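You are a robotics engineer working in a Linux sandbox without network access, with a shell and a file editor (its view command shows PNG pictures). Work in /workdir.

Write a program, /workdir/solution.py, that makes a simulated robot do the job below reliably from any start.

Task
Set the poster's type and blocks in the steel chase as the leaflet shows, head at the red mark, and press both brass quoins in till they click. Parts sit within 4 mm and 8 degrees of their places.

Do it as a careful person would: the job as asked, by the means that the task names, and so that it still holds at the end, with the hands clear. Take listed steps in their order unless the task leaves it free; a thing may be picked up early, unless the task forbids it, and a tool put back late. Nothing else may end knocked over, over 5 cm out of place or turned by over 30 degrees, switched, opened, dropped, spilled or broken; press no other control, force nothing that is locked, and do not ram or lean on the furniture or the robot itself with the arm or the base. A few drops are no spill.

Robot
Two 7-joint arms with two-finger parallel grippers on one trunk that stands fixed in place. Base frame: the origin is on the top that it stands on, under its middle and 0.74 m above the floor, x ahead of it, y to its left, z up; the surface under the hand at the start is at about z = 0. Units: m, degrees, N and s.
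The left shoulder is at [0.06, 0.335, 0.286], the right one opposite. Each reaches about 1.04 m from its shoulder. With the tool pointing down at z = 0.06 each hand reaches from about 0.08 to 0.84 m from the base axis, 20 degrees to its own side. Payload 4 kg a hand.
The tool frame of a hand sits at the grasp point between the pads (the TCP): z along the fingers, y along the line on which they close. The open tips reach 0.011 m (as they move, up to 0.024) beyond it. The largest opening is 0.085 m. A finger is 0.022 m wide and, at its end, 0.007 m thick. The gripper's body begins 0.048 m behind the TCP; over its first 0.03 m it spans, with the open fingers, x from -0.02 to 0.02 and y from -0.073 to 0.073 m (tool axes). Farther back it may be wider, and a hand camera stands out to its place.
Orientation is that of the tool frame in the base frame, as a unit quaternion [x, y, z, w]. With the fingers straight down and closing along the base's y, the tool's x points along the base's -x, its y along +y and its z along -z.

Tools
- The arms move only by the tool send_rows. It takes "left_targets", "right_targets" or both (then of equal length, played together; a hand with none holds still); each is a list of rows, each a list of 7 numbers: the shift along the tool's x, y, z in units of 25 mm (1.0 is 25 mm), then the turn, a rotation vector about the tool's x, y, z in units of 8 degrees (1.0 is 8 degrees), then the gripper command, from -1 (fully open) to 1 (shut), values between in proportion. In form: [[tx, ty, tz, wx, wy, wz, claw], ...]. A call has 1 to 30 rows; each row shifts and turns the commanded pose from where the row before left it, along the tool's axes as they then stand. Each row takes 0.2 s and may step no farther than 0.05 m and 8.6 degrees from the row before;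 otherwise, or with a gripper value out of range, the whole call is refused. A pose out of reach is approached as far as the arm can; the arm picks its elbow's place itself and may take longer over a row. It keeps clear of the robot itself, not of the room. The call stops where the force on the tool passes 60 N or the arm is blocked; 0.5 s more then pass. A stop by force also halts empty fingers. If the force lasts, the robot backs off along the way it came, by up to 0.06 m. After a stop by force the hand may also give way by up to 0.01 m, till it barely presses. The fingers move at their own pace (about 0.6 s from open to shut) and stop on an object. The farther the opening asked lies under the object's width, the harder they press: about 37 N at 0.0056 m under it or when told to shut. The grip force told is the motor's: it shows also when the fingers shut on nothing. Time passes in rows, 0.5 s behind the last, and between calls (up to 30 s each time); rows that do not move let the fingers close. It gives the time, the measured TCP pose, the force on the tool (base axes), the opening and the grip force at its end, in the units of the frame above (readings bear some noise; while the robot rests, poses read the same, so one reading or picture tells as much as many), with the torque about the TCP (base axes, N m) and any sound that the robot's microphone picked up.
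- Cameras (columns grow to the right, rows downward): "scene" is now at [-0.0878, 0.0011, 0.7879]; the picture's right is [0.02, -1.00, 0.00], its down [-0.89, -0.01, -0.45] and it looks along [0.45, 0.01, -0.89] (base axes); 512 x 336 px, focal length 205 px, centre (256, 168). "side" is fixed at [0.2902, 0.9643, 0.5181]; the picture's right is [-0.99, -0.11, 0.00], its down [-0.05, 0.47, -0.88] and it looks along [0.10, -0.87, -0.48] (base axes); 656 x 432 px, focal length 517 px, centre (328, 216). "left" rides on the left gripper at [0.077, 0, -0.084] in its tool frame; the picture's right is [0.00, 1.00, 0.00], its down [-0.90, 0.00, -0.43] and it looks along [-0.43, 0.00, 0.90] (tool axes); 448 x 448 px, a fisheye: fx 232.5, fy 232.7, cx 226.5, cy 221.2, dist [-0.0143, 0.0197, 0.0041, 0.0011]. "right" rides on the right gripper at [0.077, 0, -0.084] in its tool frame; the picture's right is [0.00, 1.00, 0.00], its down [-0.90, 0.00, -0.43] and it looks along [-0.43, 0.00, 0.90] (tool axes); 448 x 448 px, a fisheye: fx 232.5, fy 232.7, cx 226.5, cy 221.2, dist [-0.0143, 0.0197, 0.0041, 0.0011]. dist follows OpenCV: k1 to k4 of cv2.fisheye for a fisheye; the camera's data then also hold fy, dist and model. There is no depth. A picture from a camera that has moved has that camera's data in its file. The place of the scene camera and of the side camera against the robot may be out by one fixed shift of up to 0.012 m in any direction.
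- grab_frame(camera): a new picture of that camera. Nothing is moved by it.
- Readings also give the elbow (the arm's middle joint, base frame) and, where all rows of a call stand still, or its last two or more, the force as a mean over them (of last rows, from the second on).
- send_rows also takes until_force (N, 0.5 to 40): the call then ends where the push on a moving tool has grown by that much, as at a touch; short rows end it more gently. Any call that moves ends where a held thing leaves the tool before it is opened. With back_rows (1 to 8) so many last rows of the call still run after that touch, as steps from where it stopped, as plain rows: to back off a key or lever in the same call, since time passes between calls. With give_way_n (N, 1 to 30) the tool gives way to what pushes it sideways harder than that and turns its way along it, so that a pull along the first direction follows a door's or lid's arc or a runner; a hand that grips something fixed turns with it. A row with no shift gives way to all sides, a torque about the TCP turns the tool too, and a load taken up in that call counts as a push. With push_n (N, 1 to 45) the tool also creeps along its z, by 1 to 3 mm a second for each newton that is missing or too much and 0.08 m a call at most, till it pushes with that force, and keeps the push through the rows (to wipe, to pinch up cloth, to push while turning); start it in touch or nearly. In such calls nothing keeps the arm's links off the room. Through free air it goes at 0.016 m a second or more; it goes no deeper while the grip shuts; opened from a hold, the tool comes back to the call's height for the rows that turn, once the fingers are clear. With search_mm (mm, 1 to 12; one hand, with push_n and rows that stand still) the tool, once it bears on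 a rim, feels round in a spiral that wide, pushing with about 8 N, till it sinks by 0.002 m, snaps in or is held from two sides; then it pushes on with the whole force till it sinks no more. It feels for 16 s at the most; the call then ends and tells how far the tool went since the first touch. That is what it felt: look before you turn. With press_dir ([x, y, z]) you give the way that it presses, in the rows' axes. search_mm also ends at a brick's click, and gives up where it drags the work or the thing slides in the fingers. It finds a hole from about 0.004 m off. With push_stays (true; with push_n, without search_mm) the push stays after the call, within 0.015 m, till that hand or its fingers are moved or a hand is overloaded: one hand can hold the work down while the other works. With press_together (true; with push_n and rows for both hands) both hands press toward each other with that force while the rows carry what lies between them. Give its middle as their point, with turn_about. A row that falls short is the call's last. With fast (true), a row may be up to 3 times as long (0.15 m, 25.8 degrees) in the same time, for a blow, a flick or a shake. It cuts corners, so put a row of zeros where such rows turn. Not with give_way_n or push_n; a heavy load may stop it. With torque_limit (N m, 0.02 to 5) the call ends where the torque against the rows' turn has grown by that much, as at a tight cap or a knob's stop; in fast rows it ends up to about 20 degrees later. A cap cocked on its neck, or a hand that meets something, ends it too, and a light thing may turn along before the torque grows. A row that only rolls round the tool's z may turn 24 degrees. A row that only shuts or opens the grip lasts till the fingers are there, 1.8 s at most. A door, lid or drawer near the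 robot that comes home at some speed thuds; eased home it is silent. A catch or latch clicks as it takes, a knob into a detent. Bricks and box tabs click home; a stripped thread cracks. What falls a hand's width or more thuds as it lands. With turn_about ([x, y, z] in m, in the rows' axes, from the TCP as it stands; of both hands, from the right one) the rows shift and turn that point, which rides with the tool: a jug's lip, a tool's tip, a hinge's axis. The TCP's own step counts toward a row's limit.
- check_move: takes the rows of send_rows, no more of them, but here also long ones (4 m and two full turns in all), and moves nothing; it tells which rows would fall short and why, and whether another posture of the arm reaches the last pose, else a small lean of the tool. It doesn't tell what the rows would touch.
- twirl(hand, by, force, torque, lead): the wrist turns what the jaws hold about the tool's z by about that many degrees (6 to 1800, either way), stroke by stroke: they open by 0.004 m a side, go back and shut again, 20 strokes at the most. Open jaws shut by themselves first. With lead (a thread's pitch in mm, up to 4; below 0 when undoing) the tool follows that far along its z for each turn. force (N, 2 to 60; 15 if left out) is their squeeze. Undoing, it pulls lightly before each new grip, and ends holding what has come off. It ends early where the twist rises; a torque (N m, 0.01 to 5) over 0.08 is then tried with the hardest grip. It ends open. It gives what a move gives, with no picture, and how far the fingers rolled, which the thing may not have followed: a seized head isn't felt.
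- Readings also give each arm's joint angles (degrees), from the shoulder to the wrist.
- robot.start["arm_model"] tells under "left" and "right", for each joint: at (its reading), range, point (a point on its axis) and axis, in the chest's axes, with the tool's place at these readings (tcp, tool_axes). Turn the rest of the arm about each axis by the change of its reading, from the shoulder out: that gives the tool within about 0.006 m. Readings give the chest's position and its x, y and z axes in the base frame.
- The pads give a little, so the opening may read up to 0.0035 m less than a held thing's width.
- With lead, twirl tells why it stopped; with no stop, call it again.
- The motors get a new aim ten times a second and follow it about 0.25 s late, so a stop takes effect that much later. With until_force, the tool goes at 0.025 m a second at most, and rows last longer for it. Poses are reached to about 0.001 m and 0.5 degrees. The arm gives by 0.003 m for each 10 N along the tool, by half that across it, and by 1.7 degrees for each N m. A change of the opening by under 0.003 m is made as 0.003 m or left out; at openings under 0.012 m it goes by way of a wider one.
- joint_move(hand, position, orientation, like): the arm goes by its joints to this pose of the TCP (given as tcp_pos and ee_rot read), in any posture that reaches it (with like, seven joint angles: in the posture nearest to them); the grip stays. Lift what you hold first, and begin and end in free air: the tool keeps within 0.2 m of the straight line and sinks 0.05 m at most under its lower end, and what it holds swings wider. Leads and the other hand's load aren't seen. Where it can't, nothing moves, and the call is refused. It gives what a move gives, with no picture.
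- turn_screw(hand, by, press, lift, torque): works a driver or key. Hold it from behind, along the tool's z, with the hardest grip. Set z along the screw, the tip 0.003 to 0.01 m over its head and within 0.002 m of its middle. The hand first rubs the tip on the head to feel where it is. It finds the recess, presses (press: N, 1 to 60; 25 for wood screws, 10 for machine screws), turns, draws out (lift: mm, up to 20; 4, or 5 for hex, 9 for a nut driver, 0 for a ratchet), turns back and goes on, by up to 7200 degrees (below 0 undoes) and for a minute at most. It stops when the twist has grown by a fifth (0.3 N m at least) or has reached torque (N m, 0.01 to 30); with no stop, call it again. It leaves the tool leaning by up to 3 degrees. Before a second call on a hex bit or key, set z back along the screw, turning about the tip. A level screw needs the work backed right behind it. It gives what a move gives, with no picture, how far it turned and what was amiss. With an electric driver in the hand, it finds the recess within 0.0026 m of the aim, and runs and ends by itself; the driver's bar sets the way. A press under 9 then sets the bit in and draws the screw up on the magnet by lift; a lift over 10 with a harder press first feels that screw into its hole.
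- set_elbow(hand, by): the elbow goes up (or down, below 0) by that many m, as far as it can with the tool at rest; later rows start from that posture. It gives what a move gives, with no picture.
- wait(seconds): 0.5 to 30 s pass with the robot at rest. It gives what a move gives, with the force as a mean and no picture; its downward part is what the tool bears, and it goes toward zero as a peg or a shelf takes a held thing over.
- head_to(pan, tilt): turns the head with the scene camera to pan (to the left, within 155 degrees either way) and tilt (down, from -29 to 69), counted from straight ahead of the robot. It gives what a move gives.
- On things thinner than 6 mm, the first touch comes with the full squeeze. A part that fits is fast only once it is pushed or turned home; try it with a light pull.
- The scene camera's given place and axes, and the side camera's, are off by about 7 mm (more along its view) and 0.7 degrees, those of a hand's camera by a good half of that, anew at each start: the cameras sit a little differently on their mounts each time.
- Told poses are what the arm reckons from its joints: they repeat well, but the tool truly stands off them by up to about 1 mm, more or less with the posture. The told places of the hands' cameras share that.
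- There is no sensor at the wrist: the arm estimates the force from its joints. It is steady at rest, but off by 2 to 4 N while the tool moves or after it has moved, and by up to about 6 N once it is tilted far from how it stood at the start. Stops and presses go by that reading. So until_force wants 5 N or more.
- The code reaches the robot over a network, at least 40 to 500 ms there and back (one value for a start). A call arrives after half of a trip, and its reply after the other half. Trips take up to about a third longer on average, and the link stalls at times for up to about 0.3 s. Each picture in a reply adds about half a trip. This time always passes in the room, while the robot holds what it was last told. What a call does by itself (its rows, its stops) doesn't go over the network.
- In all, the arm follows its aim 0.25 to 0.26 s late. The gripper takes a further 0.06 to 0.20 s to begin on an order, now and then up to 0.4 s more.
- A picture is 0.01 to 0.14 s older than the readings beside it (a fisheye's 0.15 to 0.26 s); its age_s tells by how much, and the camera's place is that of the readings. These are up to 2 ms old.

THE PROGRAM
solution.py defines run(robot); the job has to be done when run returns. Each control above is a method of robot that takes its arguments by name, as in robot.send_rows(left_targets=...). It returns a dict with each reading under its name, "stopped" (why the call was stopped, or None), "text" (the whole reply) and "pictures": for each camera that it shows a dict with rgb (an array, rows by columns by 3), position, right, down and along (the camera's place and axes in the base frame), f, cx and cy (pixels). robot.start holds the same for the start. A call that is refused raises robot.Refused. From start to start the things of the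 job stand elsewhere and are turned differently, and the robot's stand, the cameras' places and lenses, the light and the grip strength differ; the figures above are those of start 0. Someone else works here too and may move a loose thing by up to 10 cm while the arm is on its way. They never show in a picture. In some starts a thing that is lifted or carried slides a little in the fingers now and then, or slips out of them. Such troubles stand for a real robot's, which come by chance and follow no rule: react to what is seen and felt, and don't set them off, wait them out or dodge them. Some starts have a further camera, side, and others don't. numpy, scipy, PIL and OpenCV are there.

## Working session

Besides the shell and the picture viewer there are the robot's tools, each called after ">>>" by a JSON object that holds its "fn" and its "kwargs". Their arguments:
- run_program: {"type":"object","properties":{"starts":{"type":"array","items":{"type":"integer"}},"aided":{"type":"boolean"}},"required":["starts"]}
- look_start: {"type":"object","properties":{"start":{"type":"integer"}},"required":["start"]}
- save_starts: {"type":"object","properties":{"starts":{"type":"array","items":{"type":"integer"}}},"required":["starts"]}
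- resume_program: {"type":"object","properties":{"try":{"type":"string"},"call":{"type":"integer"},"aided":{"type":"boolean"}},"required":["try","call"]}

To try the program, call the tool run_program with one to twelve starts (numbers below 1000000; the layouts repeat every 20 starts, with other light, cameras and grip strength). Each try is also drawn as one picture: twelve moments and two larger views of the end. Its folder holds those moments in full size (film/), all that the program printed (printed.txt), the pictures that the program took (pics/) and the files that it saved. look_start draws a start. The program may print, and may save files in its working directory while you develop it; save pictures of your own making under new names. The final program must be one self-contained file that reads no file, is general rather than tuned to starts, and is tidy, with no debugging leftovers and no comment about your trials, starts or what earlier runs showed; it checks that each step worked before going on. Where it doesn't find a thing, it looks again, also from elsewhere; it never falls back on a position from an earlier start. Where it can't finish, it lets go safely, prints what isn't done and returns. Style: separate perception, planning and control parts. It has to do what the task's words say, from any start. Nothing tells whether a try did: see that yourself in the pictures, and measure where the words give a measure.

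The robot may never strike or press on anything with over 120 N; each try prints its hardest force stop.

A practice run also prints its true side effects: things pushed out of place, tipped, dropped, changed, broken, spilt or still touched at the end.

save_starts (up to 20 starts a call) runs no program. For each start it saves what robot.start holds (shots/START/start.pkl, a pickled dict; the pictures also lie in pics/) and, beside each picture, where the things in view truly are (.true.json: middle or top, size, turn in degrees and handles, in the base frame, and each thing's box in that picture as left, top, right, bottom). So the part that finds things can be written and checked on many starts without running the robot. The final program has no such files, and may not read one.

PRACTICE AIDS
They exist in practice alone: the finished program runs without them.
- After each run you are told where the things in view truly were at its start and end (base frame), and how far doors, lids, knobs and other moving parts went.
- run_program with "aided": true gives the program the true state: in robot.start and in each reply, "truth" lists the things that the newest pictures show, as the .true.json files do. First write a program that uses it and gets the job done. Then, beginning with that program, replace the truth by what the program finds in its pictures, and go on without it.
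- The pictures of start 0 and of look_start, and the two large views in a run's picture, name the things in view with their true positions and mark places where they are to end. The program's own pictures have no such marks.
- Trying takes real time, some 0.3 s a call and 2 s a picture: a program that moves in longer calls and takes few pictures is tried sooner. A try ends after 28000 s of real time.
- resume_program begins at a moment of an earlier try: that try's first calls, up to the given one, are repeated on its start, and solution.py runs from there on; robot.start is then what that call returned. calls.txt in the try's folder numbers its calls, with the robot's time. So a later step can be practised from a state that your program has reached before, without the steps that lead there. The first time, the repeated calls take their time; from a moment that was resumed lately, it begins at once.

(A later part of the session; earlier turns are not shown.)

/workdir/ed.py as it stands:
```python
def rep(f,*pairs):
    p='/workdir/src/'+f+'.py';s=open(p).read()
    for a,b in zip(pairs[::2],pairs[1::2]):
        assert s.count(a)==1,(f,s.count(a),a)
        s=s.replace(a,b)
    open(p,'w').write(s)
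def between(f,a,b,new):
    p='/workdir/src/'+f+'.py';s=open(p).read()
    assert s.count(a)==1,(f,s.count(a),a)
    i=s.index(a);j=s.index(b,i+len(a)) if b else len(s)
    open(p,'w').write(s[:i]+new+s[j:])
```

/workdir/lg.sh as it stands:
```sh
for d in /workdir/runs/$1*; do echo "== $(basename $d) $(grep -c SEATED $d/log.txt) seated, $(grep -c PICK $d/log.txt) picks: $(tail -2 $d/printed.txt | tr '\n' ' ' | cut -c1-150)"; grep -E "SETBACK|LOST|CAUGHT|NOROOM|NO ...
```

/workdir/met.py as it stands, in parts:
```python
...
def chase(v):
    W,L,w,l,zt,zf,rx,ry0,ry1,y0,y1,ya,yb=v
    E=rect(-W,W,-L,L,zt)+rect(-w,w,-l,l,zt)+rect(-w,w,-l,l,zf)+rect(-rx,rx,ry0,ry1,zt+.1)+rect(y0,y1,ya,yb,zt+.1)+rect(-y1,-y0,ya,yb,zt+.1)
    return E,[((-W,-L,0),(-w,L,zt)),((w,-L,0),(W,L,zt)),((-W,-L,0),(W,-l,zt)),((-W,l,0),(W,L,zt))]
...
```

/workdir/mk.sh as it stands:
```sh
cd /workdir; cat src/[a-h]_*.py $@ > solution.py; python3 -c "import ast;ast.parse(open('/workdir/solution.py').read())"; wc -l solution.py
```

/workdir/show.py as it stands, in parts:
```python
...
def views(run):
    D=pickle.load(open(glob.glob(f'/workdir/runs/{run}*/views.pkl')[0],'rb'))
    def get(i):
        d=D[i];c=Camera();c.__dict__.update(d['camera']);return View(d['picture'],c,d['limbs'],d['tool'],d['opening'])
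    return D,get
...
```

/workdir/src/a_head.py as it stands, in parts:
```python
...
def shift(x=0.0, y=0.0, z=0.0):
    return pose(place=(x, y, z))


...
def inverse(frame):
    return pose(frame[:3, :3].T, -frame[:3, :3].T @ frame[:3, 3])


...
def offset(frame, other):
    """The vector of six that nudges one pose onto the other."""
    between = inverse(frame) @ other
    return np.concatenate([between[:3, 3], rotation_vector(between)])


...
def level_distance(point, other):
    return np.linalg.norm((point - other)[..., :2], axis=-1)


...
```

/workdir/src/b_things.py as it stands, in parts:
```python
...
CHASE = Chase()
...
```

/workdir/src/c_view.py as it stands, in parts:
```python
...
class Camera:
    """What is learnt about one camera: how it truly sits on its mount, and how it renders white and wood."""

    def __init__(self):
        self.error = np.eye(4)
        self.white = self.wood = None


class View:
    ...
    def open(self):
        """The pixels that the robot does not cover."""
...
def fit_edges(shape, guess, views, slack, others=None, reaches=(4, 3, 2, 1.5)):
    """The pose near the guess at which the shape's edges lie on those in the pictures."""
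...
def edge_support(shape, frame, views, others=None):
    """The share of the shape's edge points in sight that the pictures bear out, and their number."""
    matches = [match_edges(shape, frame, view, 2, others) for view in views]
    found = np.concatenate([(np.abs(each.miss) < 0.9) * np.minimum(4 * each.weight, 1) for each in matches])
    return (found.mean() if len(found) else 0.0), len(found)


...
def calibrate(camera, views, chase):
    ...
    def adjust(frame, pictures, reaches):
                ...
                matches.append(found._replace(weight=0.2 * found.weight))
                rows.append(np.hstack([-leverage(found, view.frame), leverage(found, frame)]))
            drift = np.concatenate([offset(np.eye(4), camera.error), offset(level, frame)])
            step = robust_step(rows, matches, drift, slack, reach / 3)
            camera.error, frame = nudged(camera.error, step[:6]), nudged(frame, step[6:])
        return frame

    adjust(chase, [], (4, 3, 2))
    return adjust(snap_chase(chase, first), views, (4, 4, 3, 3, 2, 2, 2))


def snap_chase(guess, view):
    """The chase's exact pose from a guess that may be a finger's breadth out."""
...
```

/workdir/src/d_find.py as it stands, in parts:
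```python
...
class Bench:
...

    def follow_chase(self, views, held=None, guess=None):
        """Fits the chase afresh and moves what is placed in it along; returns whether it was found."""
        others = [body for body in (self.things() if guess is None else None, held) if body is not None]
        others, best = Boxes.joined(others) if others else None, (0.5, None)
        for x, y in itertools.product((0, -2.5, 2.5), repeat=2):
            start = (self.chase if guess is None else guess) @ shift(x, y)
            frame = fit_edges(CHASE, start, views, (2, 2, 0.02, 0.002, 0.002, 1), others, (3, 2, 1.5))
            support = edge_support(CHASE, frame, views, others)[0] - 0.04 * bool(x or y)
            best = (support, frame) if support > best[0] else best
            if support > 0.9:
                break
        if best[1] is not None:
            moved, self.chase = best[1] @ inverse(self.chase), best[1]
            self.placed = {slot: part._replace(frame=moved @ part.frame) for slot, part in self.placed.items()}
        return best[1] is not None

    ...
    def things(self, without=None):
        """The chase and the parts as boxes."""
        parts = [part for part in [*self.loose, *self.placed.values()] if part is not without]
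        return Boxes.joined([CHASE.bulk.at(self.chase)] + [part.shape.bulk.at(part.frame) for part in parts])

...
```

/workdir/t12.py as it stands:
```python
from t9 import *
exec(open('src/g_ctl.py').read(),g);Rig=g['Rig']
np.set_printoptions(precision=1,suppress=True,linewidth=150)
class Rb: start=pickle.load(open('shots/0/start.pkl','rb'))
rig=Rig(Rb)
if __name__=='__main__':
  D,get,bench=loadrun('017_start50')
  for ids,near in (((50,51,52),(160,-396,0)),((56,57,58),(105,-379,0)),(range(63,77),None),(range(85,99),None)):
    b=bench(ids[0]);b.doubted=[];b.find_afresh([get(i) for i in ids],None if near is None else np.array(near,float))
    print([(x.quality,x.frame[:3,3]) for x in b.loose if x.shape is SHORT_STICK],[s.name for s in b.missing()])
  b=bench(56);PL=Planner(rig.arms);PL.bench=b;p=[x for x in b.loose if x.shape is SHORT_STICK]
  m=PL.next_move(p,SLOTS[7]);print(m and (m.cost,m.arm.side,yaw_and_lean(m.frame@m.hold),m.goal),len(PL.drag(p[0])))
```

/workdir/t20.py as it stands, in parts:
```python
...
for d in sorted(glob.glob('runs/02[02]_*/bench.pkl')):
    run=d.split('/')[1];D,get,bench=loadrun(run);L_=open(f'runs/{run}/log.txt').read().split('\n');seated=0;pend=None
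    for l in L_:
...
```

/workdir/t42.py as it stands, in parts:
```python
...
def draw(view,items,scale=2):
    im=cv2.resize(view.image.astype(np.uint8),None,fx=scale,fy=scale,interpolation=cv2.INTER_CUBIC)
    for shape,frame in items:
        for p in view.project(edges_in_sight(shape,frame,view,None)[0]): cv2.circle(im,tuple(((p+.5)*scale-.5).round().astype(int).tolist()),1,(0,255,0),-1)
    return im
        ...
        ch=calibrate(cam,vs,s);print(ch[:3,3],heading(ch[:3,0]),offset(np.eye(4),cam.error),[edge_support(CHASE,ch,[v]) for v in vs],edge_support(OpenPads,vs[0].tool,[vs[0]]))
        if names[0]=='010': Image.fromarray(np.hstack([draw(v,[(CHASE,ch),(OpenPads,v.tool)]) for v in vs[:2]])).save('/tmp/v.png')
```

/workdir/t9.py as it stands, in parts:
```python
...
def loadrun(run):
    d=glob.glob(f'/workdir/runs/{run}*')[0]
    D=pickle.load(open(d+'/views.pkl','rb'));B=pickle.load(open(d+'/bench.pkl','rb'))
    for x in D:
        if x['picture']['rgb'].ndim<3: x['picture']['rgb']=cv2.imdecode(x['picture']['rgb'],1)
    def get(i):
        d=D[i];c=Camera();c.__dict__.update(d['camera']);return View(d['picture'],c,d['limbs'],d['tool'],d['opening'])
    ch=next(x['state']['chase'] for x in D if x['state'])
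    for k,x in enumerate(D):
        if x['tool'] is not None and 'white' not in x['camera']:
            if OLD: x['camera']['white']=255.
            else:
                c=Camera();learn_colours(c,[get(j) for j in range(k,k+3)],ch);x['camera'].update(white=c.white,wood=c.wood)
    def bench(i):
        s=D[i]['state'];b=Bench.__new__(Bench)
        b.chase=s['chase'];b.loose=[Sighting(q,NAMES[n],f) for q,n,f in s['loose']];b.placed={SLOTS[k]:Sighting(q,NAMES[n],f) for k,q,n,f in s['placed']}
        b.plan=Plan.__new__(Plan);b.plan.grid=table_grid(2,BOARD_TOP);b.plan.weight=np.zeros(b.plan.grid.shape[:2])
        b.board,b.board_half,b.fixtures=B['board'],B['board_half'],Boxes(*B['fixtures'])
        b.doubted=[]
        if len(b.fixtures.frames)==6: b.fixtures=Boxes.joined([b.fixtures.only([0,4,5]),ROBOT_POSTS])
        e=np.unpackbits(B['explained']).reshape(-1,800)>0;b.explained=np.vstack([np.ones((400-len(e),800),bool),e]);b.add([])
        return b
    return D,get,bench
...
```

```bash
cd /workdir && tail -14 runs/043_start389/log.txt | cut -c1-140; sh lg.sh 043 8 | grep -v UNTWIST | cut -c1-110; grep -h "  chase" runs/043_start389/log.txt | awk '{print $7}' | tr '\n' ' '; cat > t53.py <<'E'
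from t42 import *
D,get,bench=loadrun('043_start389');n=len(D);b=bench(n-1);vs=[get(k) for k in range(n-3,n)]
print([edge_support(CHASE,b.chase,[v],b.things()) for v in vs])
Image.fromarray(np.hstack([draw(v,[(CHASE,b.chase)])[:660] for v in vs])).resize((1792,440),Image.LANCZOS).save('/tmp/v.png')
E
python3 t53.py
```

```text
1048   creep [0.1, -0.0, -0.1] F [1.0, -1.0, -1.0]
1054   recheck v 114 quoin (0.89, [-0.3, 0.8, -0.1, 0.2, -0.1, 0.6])
1054 PICK # 636 quoin right cost 4.7 at [457.0, -92.0, 13.0] lean 0.0 roll -4.0 goal False
1058   creep [-0.4, -0.2, 1.0] F [0.0, 0.0, 1.0]
1060   width 0.1 err [-0.3, -0.2, 0.7, 0.2, 0.1, 0.1]
1063   inhand v 115 (0.94, [0.2, 0.2, -1.3, -0.0, 3.1, -0.0])
1063   chase [370.7, 81.6, 10.7] -90.02 0.7 
1068   creep [0.3, -0.1, 0.4] F [-1.0, -0.0, 2.0]
1070   creep [-0.5, 0.2, 0.1] F [-1.0, -0.0, 0.0]
1072   # 645 send_rows  HEARD snap
1074   press 32 [281.4, 41.0, 50.3] F [-1.0, 0.0, -1.0] True
1076 SEATED # 648 quoin [0.8, -1.1, 0.0, -0.0, -0.0, -0.3] steps 3 cpu 92 MB 425
1084   chase [370.7, 81.6, 10.7] -90.02 0.42 LOST
1084 PROOF 19 []
== 043_start314 19 seated, 25 picks: The forme is set and both quoins have clicked. 
416   recheck v 45 fish block ('LOST', [0.01, 0.01])
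490 REROUTED # 265 84.3 [432.0, 346.0, 14.0]
924 REROUTED # 530 73.9 [206.0, -116.0, 14.0]
== 043_start355 19 seated, 29 picks: The forme is set and both quoins have clicked. 
522   push 1 from [3.9, -0.9, -0.2, -0.1, -0.9, -0.2]
632   push 1 from [1.0, -4.0, -0.2, -0.1, 0.1, 0.4]
906   push 1 from [1.3, -2.0, -0.3, 0.0, -0.2, 0.4]
== 043_start368 19 seated, 24 picks: The forme is set and both quoins have clicked. 
== 043_start384 19 seated, 26 picks: Trying the quoin again: the grip is not as wide as the part The forme is 
778   push 1 from [2.6, -0.2, 0.1, -0.0, 0.1, -0.1]
906 SETBACK # 558 stopped in row 4 (right hand): the held thing left the tool; the commanded pose is now the
934 SETBACK # 576 the grip is not as wide as the part
957 NOROOM quoin
963 REROUTED # 598 45.1 [438.0, 232.0, 14.0]
== 043_start389 19 seated, 24 picks: Not seen in place: letter T, letter N, letter I, letter R, letter P, long
318   push 1 from [-0.3, -2.4, -0.8, -0.1, -0.1, -0.0]
332   push 2 from [0.3, -2.3, -0.6, -0.1, 0.0, -0.2]
381   push 1 from [-0.5, -2.1, -0.7, -0.1, 0.0, 0.4]
395   push 2 from [1.1, -1.9, -0.9, 0.0, 0.5, 0.1]
442   push 1 from [0.2, -1.9, -0.9, 0.7, 0.5, -0.1]
456   push 2 from [0.6, -1.9, -0.9, 0.8, 0.7, 0.0]
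469   push 3 from [0.7, -2.9, -0.9, 0.7, 0.8, -0.0]
1014 REROUTED # 612 125.2 [313.0, -93.0, 15.0]
== 043_start393 19 seated, 23 picks: Trying the quoin again: stopped in row 4 (right hand): the held thing lef
308   push 1 from [0.6, 1.3, 0.3, -0.0, 0.2, -0.0]
699   recheck v 77 letter A ('LOST', [0.06, 0.13])
774   push 1 from [1.8, -1.4, 0.1, -0.0, 0.3, -0.1]
867   push 1 from [2.4, -0.3, -0.5, 0.5, 0.1, -0.2]
969 SETBACK # 587 stopped in row 4 (right hand): the held thing left the tool; the commanded pose is now the
== 043_start398 19 seated, 22 picks: The forme is set and both quoins have clicked. 
312   push 1 from [2.1, -1.4, 0.2, 0.1, -0.0, 0.1]
597   push 1 from [0.4, -1.2, -0.2, 0.1, 0.1, -0.2]
706   push 1 from [2.6, -0.4, -0.5, -0.0, -0.0, 0.4]
0.95 0.99 0.97 0.99 0.99 0.99 0.67 0.51 0.59 0.57 0.6 0.58 0.59 0.58 0.78 0.63 0.63 0.62 0.63 0.91 0.99 0.62 0.59 0.97 0.99 0.93 0.99 0.91 1.0 0.97 0.99 0.95 0.99 0.99 0.96 0.96 0.95 0.97 0.93 0.77 0.98 0.72 0.7 0.42 [(np.float32(0.62068963), 261), (np.float32(0.45348838), 344), (np.float32(0.20833333), 312)]
```

View /tmp/v.png

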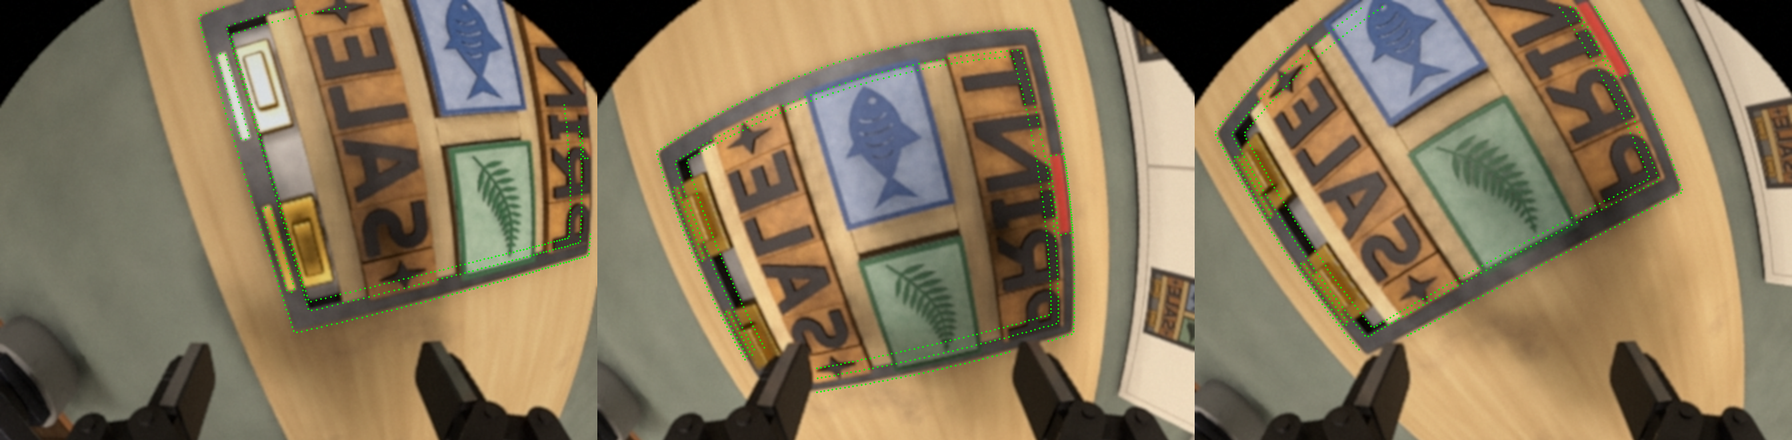

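```bash
cd /workdir && grep " cal " runs/043_start389/log.txt; grep -h " cal " runs/0[234]*/log.txt | python3 -c "
import sys,re,numpy as np
L=[[eval(x) for x in re.findall(r'\[[^\]]*\]',l)] for l in sys.stdin];z=np.array([x[0][2] for x in L]);e=np.array([x[1] for x in L]);print(len(z),z.mean().round(2),z.std().round(2),np.sort(z)[[0,1,2,3,-4,-3,-2,-1]],e.mean(0).round(2),e.std(0).round(2),abs(e).max(0))"
cat > t54.py <<'E'
from t42 import *
np.set_printoptions(precision=2)
D,get,bench=loadrun('043_start389');n=len(D);b=bench(n-1);vs=[get(k) for k in range(n-3,n)]
for sl in ((2,2,.02,.002,.002,1),(2,2,.3,.002,.002,1),(2,2,1,.3,.3,1)):
    f=fit_edges(CHASE,b.chase,vs,sl,b.things(),(3,2,1.5));print(offset(b.chase,f),edge_support(CHASE,f,vs,b.things()))
print([edge_support(OpenPads,get(k).tool,[get(k)]) for k in (1,2,3)])
ims=[]
for k in (1,2,10):
    v=get(k);v.open=np.ones((448,448),bool);print(edge_support(OpenPads,v.tool,[v]));ims.append(draw(v,[(OpenPads,v.tool)],3)[700:1080,200:1200])
Image.fromarray(np.vstack(ims[::2])).save('/tmp/v.png')
E
python3 t54.py
```

```text
22 cal [370.6, 81.1, 9.2] [-6.0, 0.1, -1.8, -0.1, 0.1, 0.2] [0.99, 1.0, 0.97] [197.0, 158.0, 108.0] 228.0
77 cal [370.1, 80.5, 10.6] [0.2, -0.9, 2.9, 0.1, 0.0, 0.3] [1.0, 1.0, 1.0] [202.0, 160.0, 108.0] 246.0
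138 10.25 0.38 [ 9.2  9.2  9.5  9.6 11.  11.2 11.2 11.4] [ 0.63 -0.86 -0.77  0.01  0.07  0.02] [2.5  2.35 5.31 0.24 0.22 0.27] [ 8.4  7.4 15.4  0.8  0.7  0.8]
[-1.05  0.32 -0.03  0.    0.   -0.03] (np.float32(0.48970747), 923)
[-0.31  0.39 -1.6   0.    0.    0.04] (np.float32(0.8), 80)
[-0.81  1.01 -1.11  0.13 -0.03  0.19] (np.float32(0.4494314), 502)
[(0.0, 0), (0.0, 0), (0.0, 0)]
(np.float32(1.0), 106)
(np.float32(0.81802833), 106)
(np.float32(1.0), 106)
```

View /tmp/v.png

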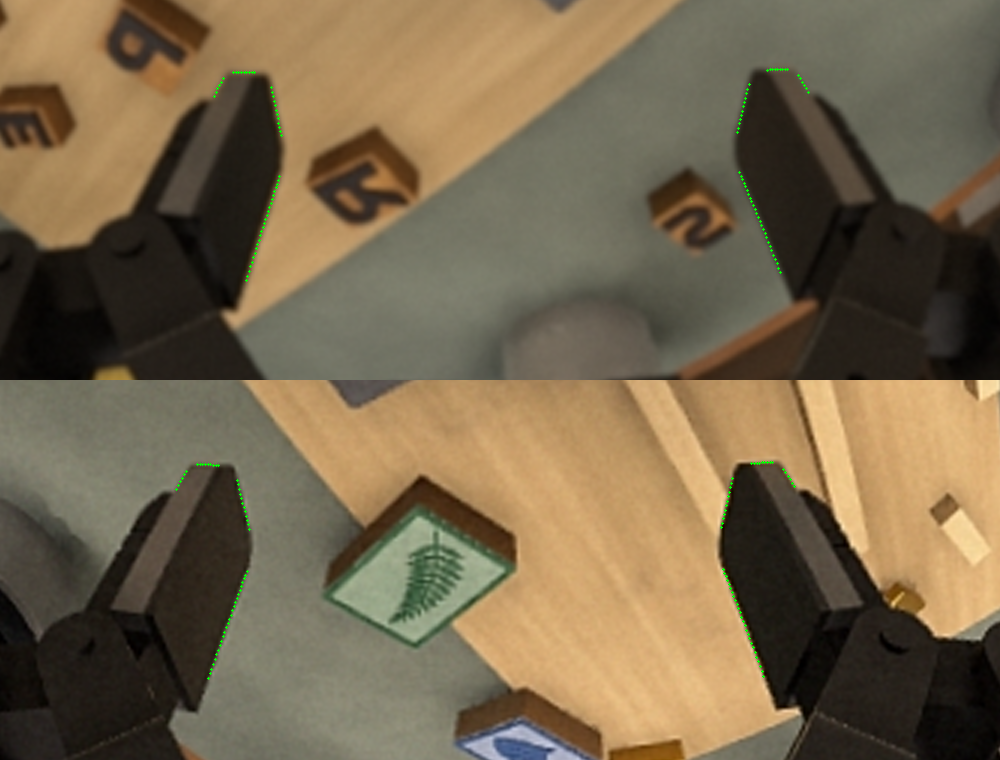

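```bash
cd /workdir && python3 - <<'E'
from ed import *
rep('c_view',
'''    """What is learnt about one camera: how it truly sits on its mount, and how it renders white and wood."""''',
'''    """What is learnt about one camera: how it sits, how it renders white and wood, and how high it sees the chase."""''',
'self.white = self.wood = None','self.white = self.wood = self.chase_height = None',
'''    return adjust(snap_chase(chase, first), views, (4, 4, 3, 3, 2, 2, 2))
''','''    chase = adjust(snap_chase(chase, first), views, (4, 4, 3, 3, 2, 2, 2))
    camera.chase_height = chase[2, 3]
    return chase
''')
rep('d_find',
'''    def follow_chase(self, views, held=None, guess=None):
        """Fits the chase afresh and moves what is placed in it along; returns whether it was found."""
''','''    def move_chase(self, frame):
        """Takes the chase to be at this pose, with all that is placed in it."""
        moved, self.chase = frame @ inverse(self.chase), frame
        self.placed = {slot: part._replace(frame=moved @ part.frame) for slot, part in self.placed.items()}

    def follow_chase(self, views, held=None, guess=None):
        """Fits the chase afresh, at the height that the looking arm reckons with; returns whether it was found."""
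        self.move_chase(shift(z=views[0].camera.chase_height - self.chase[2, 3]) @ self.chase)
''',
'''            moved, self.chase = best[1] @ inverse(self.chase), best[1]
            self.placed = {slot: part._replace(frame=moved @ part.frame) for slot, part in self.placed.items()}
        return best''','''            self.move_chase(best[1])
        return best''')
E
cat > t55.py <<'E'
from t12 import *
import re
np.set_printoptions(precision=2)
for d in sorted(glob.glob(sys.argv[1]+'/views.pkl')):
    run=d.split('/')[1];D,get,bench=loadrun(run);zs=[eval(re.findall(r'\[[^\]]*\]',l)[0])[2] for l in open(f'runs/{run}/log.txt') if ' cal ' in l]
    if abs(zs[0]-zs[1])<.45: continue
    R=[];n=len(D)
    for ks in [[k] for k in range(20,n-3)]+[range(n-3,n)]:
        k=ks[0]
        if D[k]['camera'] is not D[1]['camera'] or level_distance(D[k]['tool'][:3,3],D[k]['state']['chase'][:3,3])>(110 if len(ks)==1 else 300): continue
        vs=[get(j) for j in ks];r=[]
        for z in zs[::-1]:
            b=bench(k);vs[0].camera.chase_height=z;b.follow_chase(vs);r.append(edge_support(CHASE,b.chase,vs,b.things())[0])
        R.append(r)
    R=np.array(R);print(run,zs,len(R),'mean',R.mean(0),'min',R.min(0),'last',R[-1],flush=True)
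E
python3 t55.py 'runs/043*' > /tmp/a.txt & python3 t55.py 'runs/0[34][72]*'; wait; cat /tmp/a.txt
```

```text
032_start139 [11.2, 10.0] 6 mean [0.78 0.98] min [0.71 0.93] last [0.73 0.99]
042_start327 [10.5, 9.9] 38 mean [0.87 0.95] min [0.76 0.84] last [0.91 0.99]
043_start314 [10.7, 10.2] 19 mean [0.93 0.96] min [0.81 0.9 ] last [0.96 0.99]
043_start368 [9.7, 10.4] 19 mean [0.93 0.96] min [0.81 0.9 ] last [0.92 1.  ]
043_start384 [10.9, 10.0] 23 mean [0.89 0.97] min [0.78 0.84] last [0.95 0.97]
043_start389 [9.2, 10.6] 26 mean [0.63 0.93] min [0.54 0.8 ] last [0.54 0.97]
043_start393 [10.6, 9.6] 25 mean [0.85 0.94] min [0.71 0.71] last [0.82 0.98]
043_start398 [10.5, 9.8] 41 mean [0.92 0.93] min [0.75 0.71] last [0.97 0.99]
```

```bash
cd /workdir && sh mk.sh && cp solution.py bak/solution_final3.py && rm -rf bak/src_044 && cp -r src bak/src_044 && md5sum solution.py; python3 -m pyflakes solution.py 2>&1 | head; awk 'length>120' solution.py | head; grep -n -i -E "open\(|pickle|truth|debug|todo|\bDEV\b|start [0-9]|print\(" solution.py; diff bak/solution_final2.py solution.py | grep -c '^[<>]'; sed -n 1,28p solution.py
```

```text
2111 solution.py
92820be112873b8822bab327bb25d3a5  solution.py
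python3.13: No module named pyflakes
434:    def open(self):
2083:                print(f"Trying the {slot.shape.name} again:", str(setback).split(";")[0])
2094:            print("The hand could not be parked:", setback)
2104:        print("Stopped:", setback)
2109:        print("Not seen in place:", ", ".join(slot.shape.name for slot in amiss))
2111:        print("The forme is set and both quoins have clicked.")
74
"""Sets the poster forme in the steel chase and locks it with the two quoins.

Lengths are in millimetres and angles in degrees; a pose is a 4 x 4 matrix in the base frame.
The file has four parts: what the things look like, perception, planning and control.
"""
import contextlib
import functools
import itertools
import math
from collections import Counter, namedtuple

import cv2
import numpy as np
from scipy import ndimage
from scipy.spatial.transform import Rotation

X, Y, Z = np.eye(3)


def pose(rotation=np.eye(3), place=(0, 0, 0)):
    result = np.eye(4)
    result[:3, :3], result[:3, 3] = rotation, place
    return result


def shift(x=0.0, y=0.0, z=0.0):
    return pose(place=(x, y, z))
```

>>> {"fn": "run_program", "kwargs": {"starts": [400,401,402,403,404,405,406]}}

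```text
start 400: the program ran to its end; ended at 984 s after 604 calls; force stops 0; side effects: none; picture: runs/044_start400/film.png
truly, at the start (base frame, m): steel chase middle [0.37, 0.08, 0.014], turned -90.0 degrees; wood letter p middle [0.37, 0.305, 0.018], turned -84.0 degrees; wood letter r middle [0.132, 0.257, 0.012], turned -167.0 degrees; wood letter i middle [0.315, 0.372, 0.018], turned -41.0 degrees; wood letter n middle [0.465, 0.305, 0.018], turned -97.0 degrees; wood letter t middle [0.491, 0.504, 0.018], turned 44.0 degrees; long spacing stick middle [0.48, -0.13, 0.013], turned -89.0 degrees; fern picture block middle [0.216, -0.088, 0.017], turned -164.0 degrees; short spacing stick middle [0.318, -0.326, 0.013], turned -160.0 degrees; fish picture block middle [0.235, -0.192, 0.018], turned 113.0 degrees; long spacing stick middle [0.422, -0.13, 0.013], turned -92.0 degrees; star ornament middle [0.43, 0.365, 0.018], turned -36.0 degrees; wood letter s middle [0.241, 0.234, 0.018], turned -164.0 degrees; wood letter a middle [0.443, 0.224, 0.018], turned 111.0 degrees; wood letter l middle [0.37, 0.23, 0.018], turned -93.0 degrees; wood letter e middle [0.37, 0.38, 0.018], turned -99.0 degrees
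truly, at the end (base frame, m): steel chase middle [0.37, 0.08, 0.014], turned -90.0 degrees; wood letter p middle [0.448, 0.018, 0.022], turned -90.0 degrees; wood letter r middle [0.448, 0.052, 0.022], turned -90.0 degrees; wood letter i middle [0.448, 0.079, 0.022], turned -90.0 degrees; wood letter n middle [0.448, 0.108, 0.022], turned -90.0 degrees; wood letter t middle [0.449, 0.144, 0.022], turned -90.0 degrees; long spacing stick middle [0.421, 0.081, 0.017], turned -90.0 degrees; fern picture block middle [0.387, 0.037, 0.022], turned -90.0 degrees; short spacing stick middle [0.387, 0.081, 0.017], turned -90.0 degrees; fish picture block middle [0.387, 0.125, 0.022], turned -90.0 degrees; long spacing stick middle [0.299, 0.08, 0.017], turned -90.0 degrees; star ornament middle [0.327, 0.15, 0.022], turned -90.0 degrees; wood letter s middle [0.326, 0.038, 0.022], turned -90.0 degrees; wood letter a middle [0.326, 0.07, 0.022], turned -90.0 degrees; wood letter l middle [0.326, 0.101, 0.022], turned -90.0 degrees; wood letter e middle [0.326, 0.126, 0.022], turned -90.0 degrees
The forme is set and both quoins have clicked.

start 401: the program ran to its end; ended at 1072 s after 611 calls; force stops 0; side effects: none; picture: runs/044_start401/film.png
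truly, at the start (base frame, m): steel chase middle [0.371, 0.028, 0.014], turned -90.0 degrees; wood letter p middle [0.371, 0.253, 0.018], turned -84.0 degrees; wood letter r middle [0.316, 0.232, 0.018], turned 10.0 degrees; wood letter i middle [0.216, 0.351, 0.017], turned -77.0 degrees; wood letter n middle [0.505, 0.242, 0.018], turned -19.0 degrees; wood letter t middle [0.496, 0.464, 0.018], turned 101.0 degrees; long spacing stick middle [0.481, -0.182, 0.013], turned -89.0 degrees; fern picture block middle [0.281, -0.142, 0.018], turned -87.0 degrees; short spacing stick middle [0.263, -0.376, 0.013], turned -168.0 degrees; fish picture block middle [0.294, -0.279, 0.018], turned -112.0 degrees; long spacing stick middle [0.423, -0.182, 0.013], turned -92.0 degrees; star ornament middle [0.382, 0.339, 0.018], turned -142.0 degrees; wood letter s middle [0.286, 0.16, 0.018], turned -69.0 degrees; wood letter a middle [0.505, 0.172, 0.018], turned -22.0 degrees; wood letter l middle [0.424, 0.185, 0.018], turned -101.0 degrees; wood letter e middle [0.411, 0.422, 0.018], turned 27.0 degrees
truly, at the end (base frame, m): steel chase middle [0.372, 0.029, 0.014], turned -90.0 degrees; wood letter p middle [0.45, -0.034, 0.022], turned -90.0 degrees; wood letter r middle [0.45, 0.0, 0.022], turned -90.0 degrees; wood letter i middle [0.45, 0.027, 0.022], turned -90.0 degrees; wood letter n middle [0.45, 0.056, 0.022], turned -90.0 degrees; wood letter t middle [0.45, 0.092, 0.022], turned -90.0 degrees; long spacing stick middle [0.423, 0.029, 0.017], turned -90.0 degrees; fern picture block middle [0.389, -0.016, 0.022], turned -90.0 degrees; short spacing stick middle [0.389, 0.03, 0.017], turned -90.0 degrees; fish picture block middle [0.389, 0.073, 0.022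], turned -90.0 degrees; long spacing stick middle [0.301, 0.028, 0.017], turned -90.0 degrees; star ornament middle [0.328, -0.04, 0.022], turned 90.0 degrees; wood letter s middle [0.328, -0.014, 0.022], turned -90.0 degrees; wood letter a middle [0.328, 0.018, 0.022], turned -90.0 degrees; wood letter l middle [0.328, 0.049, 0.022], turned -90.0 degrees; wood letter e middle [0.328, 0.075, 0.022], turned -90.0 degrees
The forme is set and both quoins have clicked.

start 402: the program ran to its end; ended at 1061 s after 628 calls; force stops 0; side effects: none; picture: runs/044_start402/film.png
truly, at the start (base frame, m): steel chase middle [0.37, -0.02, 0.014], turned -90.0 degrees; wood letter p middle [0.37, 0.205, 0.018], turned -84.0 degrees; wood letter r middle [0.312, 0.222, 0.018], turned -94.0 degrees; wood letter i middle [0.12, 0.118, 0.012], turned 55.0 degrees; wood letter n middle [0.496, 0.197, 0.018], turned -45.0 degrees; wood letter t middle [0.508, 0.324, 0.018], turned -96.0 degrees; long spacing stick middle [0.48, -0.23, 0.013], turned -89.0 degrees; fern picture block middle [0.28, -0.19, 0.018], turned -87.0 degrees; short spacing stick middle [0.25, -0.423, 0.013], turned -131.0 degrees; fish picture block middle [0.229, -0.325, 0.018], turned 135.0 degrees; long spacing stick middle [0.422, -0.23, 0.013], turned -92.0 degrees; star ornament middle [0.568, 0.373, 0.012], turned 168.0 degrees; wood letter s middle [0.257, 0.165, 0.018], turned -129.0 degrees; wood letter a middle [0.424, 0.114, 0.018], turned 89.0 degrees; wood letter l middle [0.37, 0.13, 0.018], turned -93.0 degrees; wood letter e middle [0.39, 0.296, 0.018], turned -59.0 degrees
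truly, at the end (base frame, m): steel chase middle [0.37, -0.019, 0.014], turned -90.0 degrees; wood letter p middle [0.449, -0.082, 0.022], turned -90.0 degrees; wood letter r middle [0.449, -0.048, 0.022], turned -90.0 degrees; wood letter i middle [0.449, -0.021, 0.022], turned 90.0 degrees; wood letter n middle [0.449, 0.008, 0.022], turned -90.0 degrees; wood letter t middle [0.449, 0.044, 0.022], turned -90.0 degrees; long spacing stick middle [0.422, -0.019, 0.017], turned -90.0 degrees; fern picture block middle [0.388, -0.063, 0.022], turned -90.0 degrees; short spacing stick middle [0.388, -0.018, 0.017], turned -90.0 degrees; fish picture block middle [0.388, 0.025, 0.022], turned -90.0 degrees; long spacing stick middle [0.299, -0.019, 0.017], turned -90.0 degrees; star ornament middle [0.327, 0.051, 0.022], turned 90.0 degrees; wood letter s middle [0.326, -0.062, 0.022], turned -90.0 degrees; wood letter a middle [0.327, -0.03, 0.022], turned -90.0 degrees; wood letter l middle [0.327, 0.001, 0.022], turned -90.0 degrees; wood letter e middle [0.327, 0.027, 0.022], turned -90.0 degrees
The forme is set and both quoins have clicked.

start 403: the program ran to its end; ended at 996 s after 613 calls; force stops 0; side effects: none; picture: runs/044_start403/film.png
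truly, at the start (base frame, m): steel chase middle [0.37, 0.08, 0.014], turned -90.0 degrees; wood letter p middle [0.37, 0.305, 0.018], turned -84.0 degrees; wood letter r middle [0.207, 0.332, 0.016], turned 101.0 degrees; wood letter i middle [0.301, 0.417, 0.018], turned -13.0 degrees; wood letter n middle [0.462, 0.292, 0.018], turned 120.0 degrees; wood letter t middle [0.458, 0.491, 0.018], turned 5.0 degrees; long spacing stick middle [0.48, -0.13, 0.013], turned -89.0 degrees; fern picture block middle [0.28, -0.09, 0.018], turned -87.0 degrees; short spacing stick middle [0.225, -0.299, 0.013], turned 42.0 degrees; fish picture block middle [0.293, -0.179, 0.018], turned 173.0 degrees; long spacing stick middle [0.422, -0.13, 0.013], turned -92.0 degrees; star ornament middle [0.534, 0.463, 0.015], turned 135.0 degrees; wood letter s middle [0.29, 0.25, 0.018], turned 170.0 degrees; wood letter a middle [0.478, 0.224, 0.018], turned 145.0 degrees; wood letter l middle [0.409, 0.208, 0.018], turned 3.0 degrees; wood letter e middle [0.408, 0.426, 0.018], turned 66.0 degrees
truly, at the end (base frame, m): steel chase middle [0.37, 0.081, 0.014], turned -90.0 degrees; wood letter p middle [0.449, 0.018, 0.022], turned -90.0 degrees; wood letter r middle [0.449, 0.052, 0.022], turned -90.0 degrees; wood letter i middle [0.449, 0.079, 0.022], turned -90.0 degrees; wood letter n middle [0.449, 0.108, 0.022], turned 90.0 degrees; wood letter t middle [0.449, 0.144, 0.022], turned -90.0 degrees; long spacing stick middle [0.422, 0.081, 0.017], turned -90.0 degrees; fern picture block middle [0.388, 0.036, 0.022], turned -90.0 degrees; short spacing stick middle [0.388, 0.081, 0.017], turned -90.0 degrees; fish picture block middle [0.388, 0.125, 0.022], turned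 -90.0 degrees; long spacing stick middle [0.299, 0.081, 0.017], turned -90.0 degrees; star ornament middle [0.327, 0.15, 0.022], turned 90.0 degrees; wood letter s middle [0.326, 0.038, 0.022], turned -90.0 degrees; wood letter a middle [0.326, 0.07, 0.022], turned -90.0 degrees; wood letter l middle [0.326, 0.101, 0.022], turned -90.0 degrees; wood letter e middle [0.327, 0.127, 0.022], turned -90.0 degrees
The forme is set and both quoins have clicked.

start 404: the program ran to its end; ended at 1023 s after 586 calls; force stops 0; side effects: none; picture: runs/044_start404/film.png
truly, at the start (base frame, m): steel chase middle [0.32, 0.03, 0.014], turned -90.0 degrees; wood letter p middle [0.363, 0.225, 0.018], turned -179.0 degrees; wood letter r middle [0.202, 0.297, 0.018], turned 3.0 degrees; wood letter i middle [0.203, 0.353, 0.018], turned -52.0 degrees; wood letter n middle [0.415, 0.255, 0.018], turned -97.0 degrees; wood letter t middle [0.525, 0.44, 0.012], turned 42.0 degrees; long spacing stick middle [0.43, -0.18, 0.013], turned -89.0 degrees; fern picture block middle [0.184, -0.147, 0.018], turned 13.0 degrees; short spacing stick middle [0.462, -0.293, 0.013], turned 179.0 degrees; fish picture block middle [0.202, -0.276, 0.018], turned 131.0 degrees; long spacing stick middle [0.375, -0.164, 0.013], turned 104.0 degrees; star ornament middle [0.434, 0.476, 0.017], turned 24.0 degrees; wood letter s middle [0.225, 0.18, 0.018], turned -83.0 degrees; wood letter a middle [0.453, 0.196, 0.018], turned 102.0 degrees; wood letter l middle [0.31, 0.202, 0.018], turned 22.0 degrees; wood letter e middle [0.336, 0.364, 0.018], turned 84.0 degrees
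truly, at the end (base frame, m): steel chase middle [0.32, 0.03, 0.014], turned -90.0 degrees; wood letter p middle [0.399, -0.032, 0.022], turned -90.0 degrees; wood letter r middle [0.399, 0.001, 0.022], turned -90.0 degrees; wood letter i middle [0.399, 0.028, 0.022], turned -90.0 degrees; wood letter n middle [0.399, 0.057, 0.022], turned -90.0 degrees; wood letter t middle [0.399, 0.094, 0.022], turned -90.0 degrees; long spacing stick middle [0.372, 0.031, 0.017], turned -90.0 degrees; fern picture block middle [0.338, -0.013, 0.022], turned -90.0 degrees; short spacing stick middle [0.338, 0.031, 0.017], turned -90.0 degrees; fish picture block middle [0.338, 0.074, 0.022], turned -90.0 degrees; long spacing stick middle [0.249, 0.031, 0.017], turned 90.0 degrees; star ornament middle [0.277, 0.1, 0.022], turned -90.0 degrees; wood letter s middle [0.277, -0.013, 0.022], turned -90.0 degrees; wood letter a middle [0.277, 0.019, 0.022], turned -90.0 degrees; wood letter l middle [0.276, 0.05, 0.022], turned -90.0 degrees; wood letter e middle [0.277, 0.076, 0.022], turned -90.0 degrees
The forme is set and both quoins have clicked.

start 405: the program ran to its end; ended at 1113 s after 687 calls; force stops 0; side effects: none; picture: runs/044_start405/film.png
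truly, at the start (base frame, m): steel chase middle [0.37, -0.02, 0.014], turned -90.0 degrees; wood letter p middle [0.37, 0.205, 0.018], turned -84.0 degrees; wood letter r middle [0.209, 0.268, 0.016], turned 167.0 degrees; wood letter i middle [0.329, 0.288, 0.018], turned -66.0 degrees; wood letter n middle [0.465, 0.205, 0.018], turned -97.0 degrees; wood letter t middle [0.564, 0.47, 0.012], turned -26.0 degrees; long spacing stick middle [0.48, -0.23, 0.013], turned -89.0 degrees; fern picture block middle [0.248, -0.19, 0.018], turned 65.0 degrees; short spacing stick middle [0.398, -0.354, 0.013], turned 167.0 degrees; fish picture block middle [0.248, -0.309, 0.018], turned -111.0 degrees; long spacing stick middle [0.422, -0.23, 0.013], turned -92.0 degrees; star ornament middle [0.551, 0.377, 0.011], turned -4.0 degrees; wood letter s middle [0.3, 0.157, 0.018], turned 96.0 degrees; wood letter a middle [0.449, 0.13, 0.018], turned 115.0 degrees; wood letter l middle [0.386, 0.129, 0.018], turned 164.0 degrees; wood letter e middle [0.394, 0.302, 0.018], turned -62.0 degrees
truly, at the end (base frame, m): steel chase middle [0.37, -0.019, 0.014], turned -90.0 degrees; wood letter p middle [0.448, -0.082, 0.022], turned -90.0 degrees; wood letter r middle [0.449, -0.048, 0.022], turned -90.0 degrees; wood letter i middle [0.449, -0.021, 0.022], turned -90.0 degrees; wood letter n middle [0.449, 0.008, 0.022], turned -90.0 degrees; wood letter t middle [0.449, 0.044, 0.022], turned -90.0 degrees; long spacing stick middle [0.422, -0.019, 0.017], turned -90.0 degrees; fern picture block middle [0.388, -0.062, 0.022], turned -90.0 degrees; short spacing stick middle [0.388, -0.018, 0.017], turned -90.0 degrees; fish picture block middle [0.388, 0.025, 0.022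], turned -90.0 degrees; long spacing stick middle [0.299, -0.019, 0.017], turned -90.0 degrees; star ornament middle [0.326, -0.087, 0.022], turned 90.0 degrees; wood letter s middle [0.326, -0.062, 0.022], turned 90.0 degrees; wood letter a middle [0.327, -0.03, 0.022], turned -90.0 degrees; wood letter l middle [0.327, 0.001, 0.022], turned -90.0 degrees; wood letter e middle [0.326, 0.027, 0.022], turned -90.0 degrees
Trying the quoin again: stopped in row 4 (right hand): the held thing left the tool
The forme is set and both quoins have clicked.

start 406: the program ran to its end; ended at 966 s after 602 calls; force stops 0; side effects: none; picture: runs/044_start406/film.png
truly, at the start (base frame, m): steel chase middle [0.37, -0.02, 0.014], turned -90.0 degrees; wood letter p middle [0.382, 0.193, 0.018], turned 11.0 degrees; wood letter r middle [0.248, 0.193, 0.018], turned 170.0 degrees; wood letter i middle [0.183, 0.353, 0.012], turned -11.0 degrees; wood letter n middle [0.465, 0.205, 0.018], turned -97.0 degrees; wood letter t middle [0.482, 0.425, 0.017], turned -145.0 degrees; long spacing stick middle [0.48, -0.23, 0.013], turned -89.0 degrees; fern picture block middle [0.243, -0.187, 0.018], turned -14.0 degrees; short spacing stick middle [0.532, -0.287, 0.011], turned -52.0 degrees; fish picture block middle [0.236, -0.286, 0.018], turned 54.0 degrees; long spacing stick middle [0.422, -0.23, 0.013], turned -92.0 degrees; star ornament middle [0.401, 0.406, 0.018], turned 61.0 degrees; wood letter s middle [0.307, 0.136, 0.018], turned -106.0 degrees; wood letter a middle [0.465, 0.13, 0.018], turned -86.0 degrees; wood letter l middle [0.37, 0.13, 0.018], turned -93.0 degrees; wood letter e middle [0.384, 0.296, 0.018], turned 125.0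 degrees
truly, at the end (base frame, m): steel chase middle [0.371, -0.019, 0.014], turned -90.0 degrees; wood letter p middle [0.449, -0.083, 0.022], turned -90.0 degrees; wood letter r middle [0.449, -0.048, 0.022], turned -90.0 degrees; wood letter i middle [0.449, -0.021, 0.022], turned -90.0 degrees; wood letter n middle [0.449, 0.008, 0.022], turned -90.0 degrees; wood letter t middle [0.449, 0.044, 0.022], turned -90.0 degrees; long spacing stick middle [0.422, -0.019, 0.017], turned -90.0 degrees; fern picture block middle [0.388, -0.063, 0.022], turned -90.0 degrees; short spacing stick middle [0.388, -0.018, 0.017], turned -90.0 degrees; fish picture block middle [0.388, 0.025, 0.022], turned -90.0 degrees; long spacing stick middle [0.3, -0.019, 0.017], turned -90.0 degrees; star ornament middle [0.327, 0.051, 0.022], turned -90.0 degrees; wood letter s middle [0.327, -0.062, 0.022], turned -90.0 degrees; wood letter a middle [0.327, -0.03, 0.022], turned -90.0 degrees; wood letter l middle [0.327, 0.001, 0.022], turned -90.0 degrees; wood letter e middle [0.327, 0.027, 0.022], turned -90.0 degrees
The forme is set and both quoins have clicked.
```

```bash
cd /workdir && md5sum solution.py bak/solution_final3.py && wc -l solution.py && ls | head -100 && cat endsheet.py
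```

```text
92820be112873b8822bab327bb25d3a5  solution.py
92820be112873b8822bab327bb25d3a5  bak/solution_final3.py
2111 solution.py
bak
base.py
cal.pkl
col.pkl
col.py
col2.py
dev.py
dump_truth.py
e1.py
e2.py
ed.py
endsheet.py
keep
lg.sh
m1.py
m2.py
m3.py
m4.pkl
m4.py
m5.py
m6.py
m7.py
met.py
mk.sh
o1.txt
o2.txt
pics
prep.py
quoins.pkl
runs
screen.pkl
screen2.pkl
shots
show.py
solution.py
src
start0
t1.py
t10.py
t11.py
t12.py
t13.py
t14.py
t15.py
t16.py
t17.py
t18.py
t19.py
t2.py
t20.py
t21.py
t22.py
t23.py
t24.py
t25.py
t26.py
t27.py
t28.py
t29.py
t3.py
t30.py
t31.py
t32.py
t33.py
t34.py
t35.py
t36.py
t37.py
t38.py
t39.py
t4.py
t40.py
t41.py
t42.py
t43.py
t44.py
t45.py
t46.py
t47.py
t48.py
t49.py
t5.py
t50.py
t51.py
t52.py
t53.py
t54.py
t55.py
t6.py
t7.py
t8.py
t9.py
v
import sys, glob, os
from PIL import Image, ImageDraw
dirs = sorted(glob.glob(f'runs/{sys.argv[1]}_start*'))
sheet = Image.new('RGB', (4*448, 2*448))
for i, d in enumerate(dirs):
    pics = sorted(glob.glob(d+'/pics/*.png'), key=lambda p: int(os.path.basename(p).split('_')[0]))
    im = Image.open(pics[-3]).convert('RGB').crop((84,40,364,320)).resize((448,448), Image.LANCZOS)
    ImageDraw.Draw(im).text((4,4), d, fill='red')
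    sheet.paste(im, (i%4*448, i//4*448))
sheet.save('/tmp/ends.png')
```

```bash
cd /workdir && python3 endsheet.py 044; ls -la /tmp/ends.png
```

```text
-rw-r--r-- 1 agent agent 1561635 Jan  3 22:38 /tmp/ends.png
```

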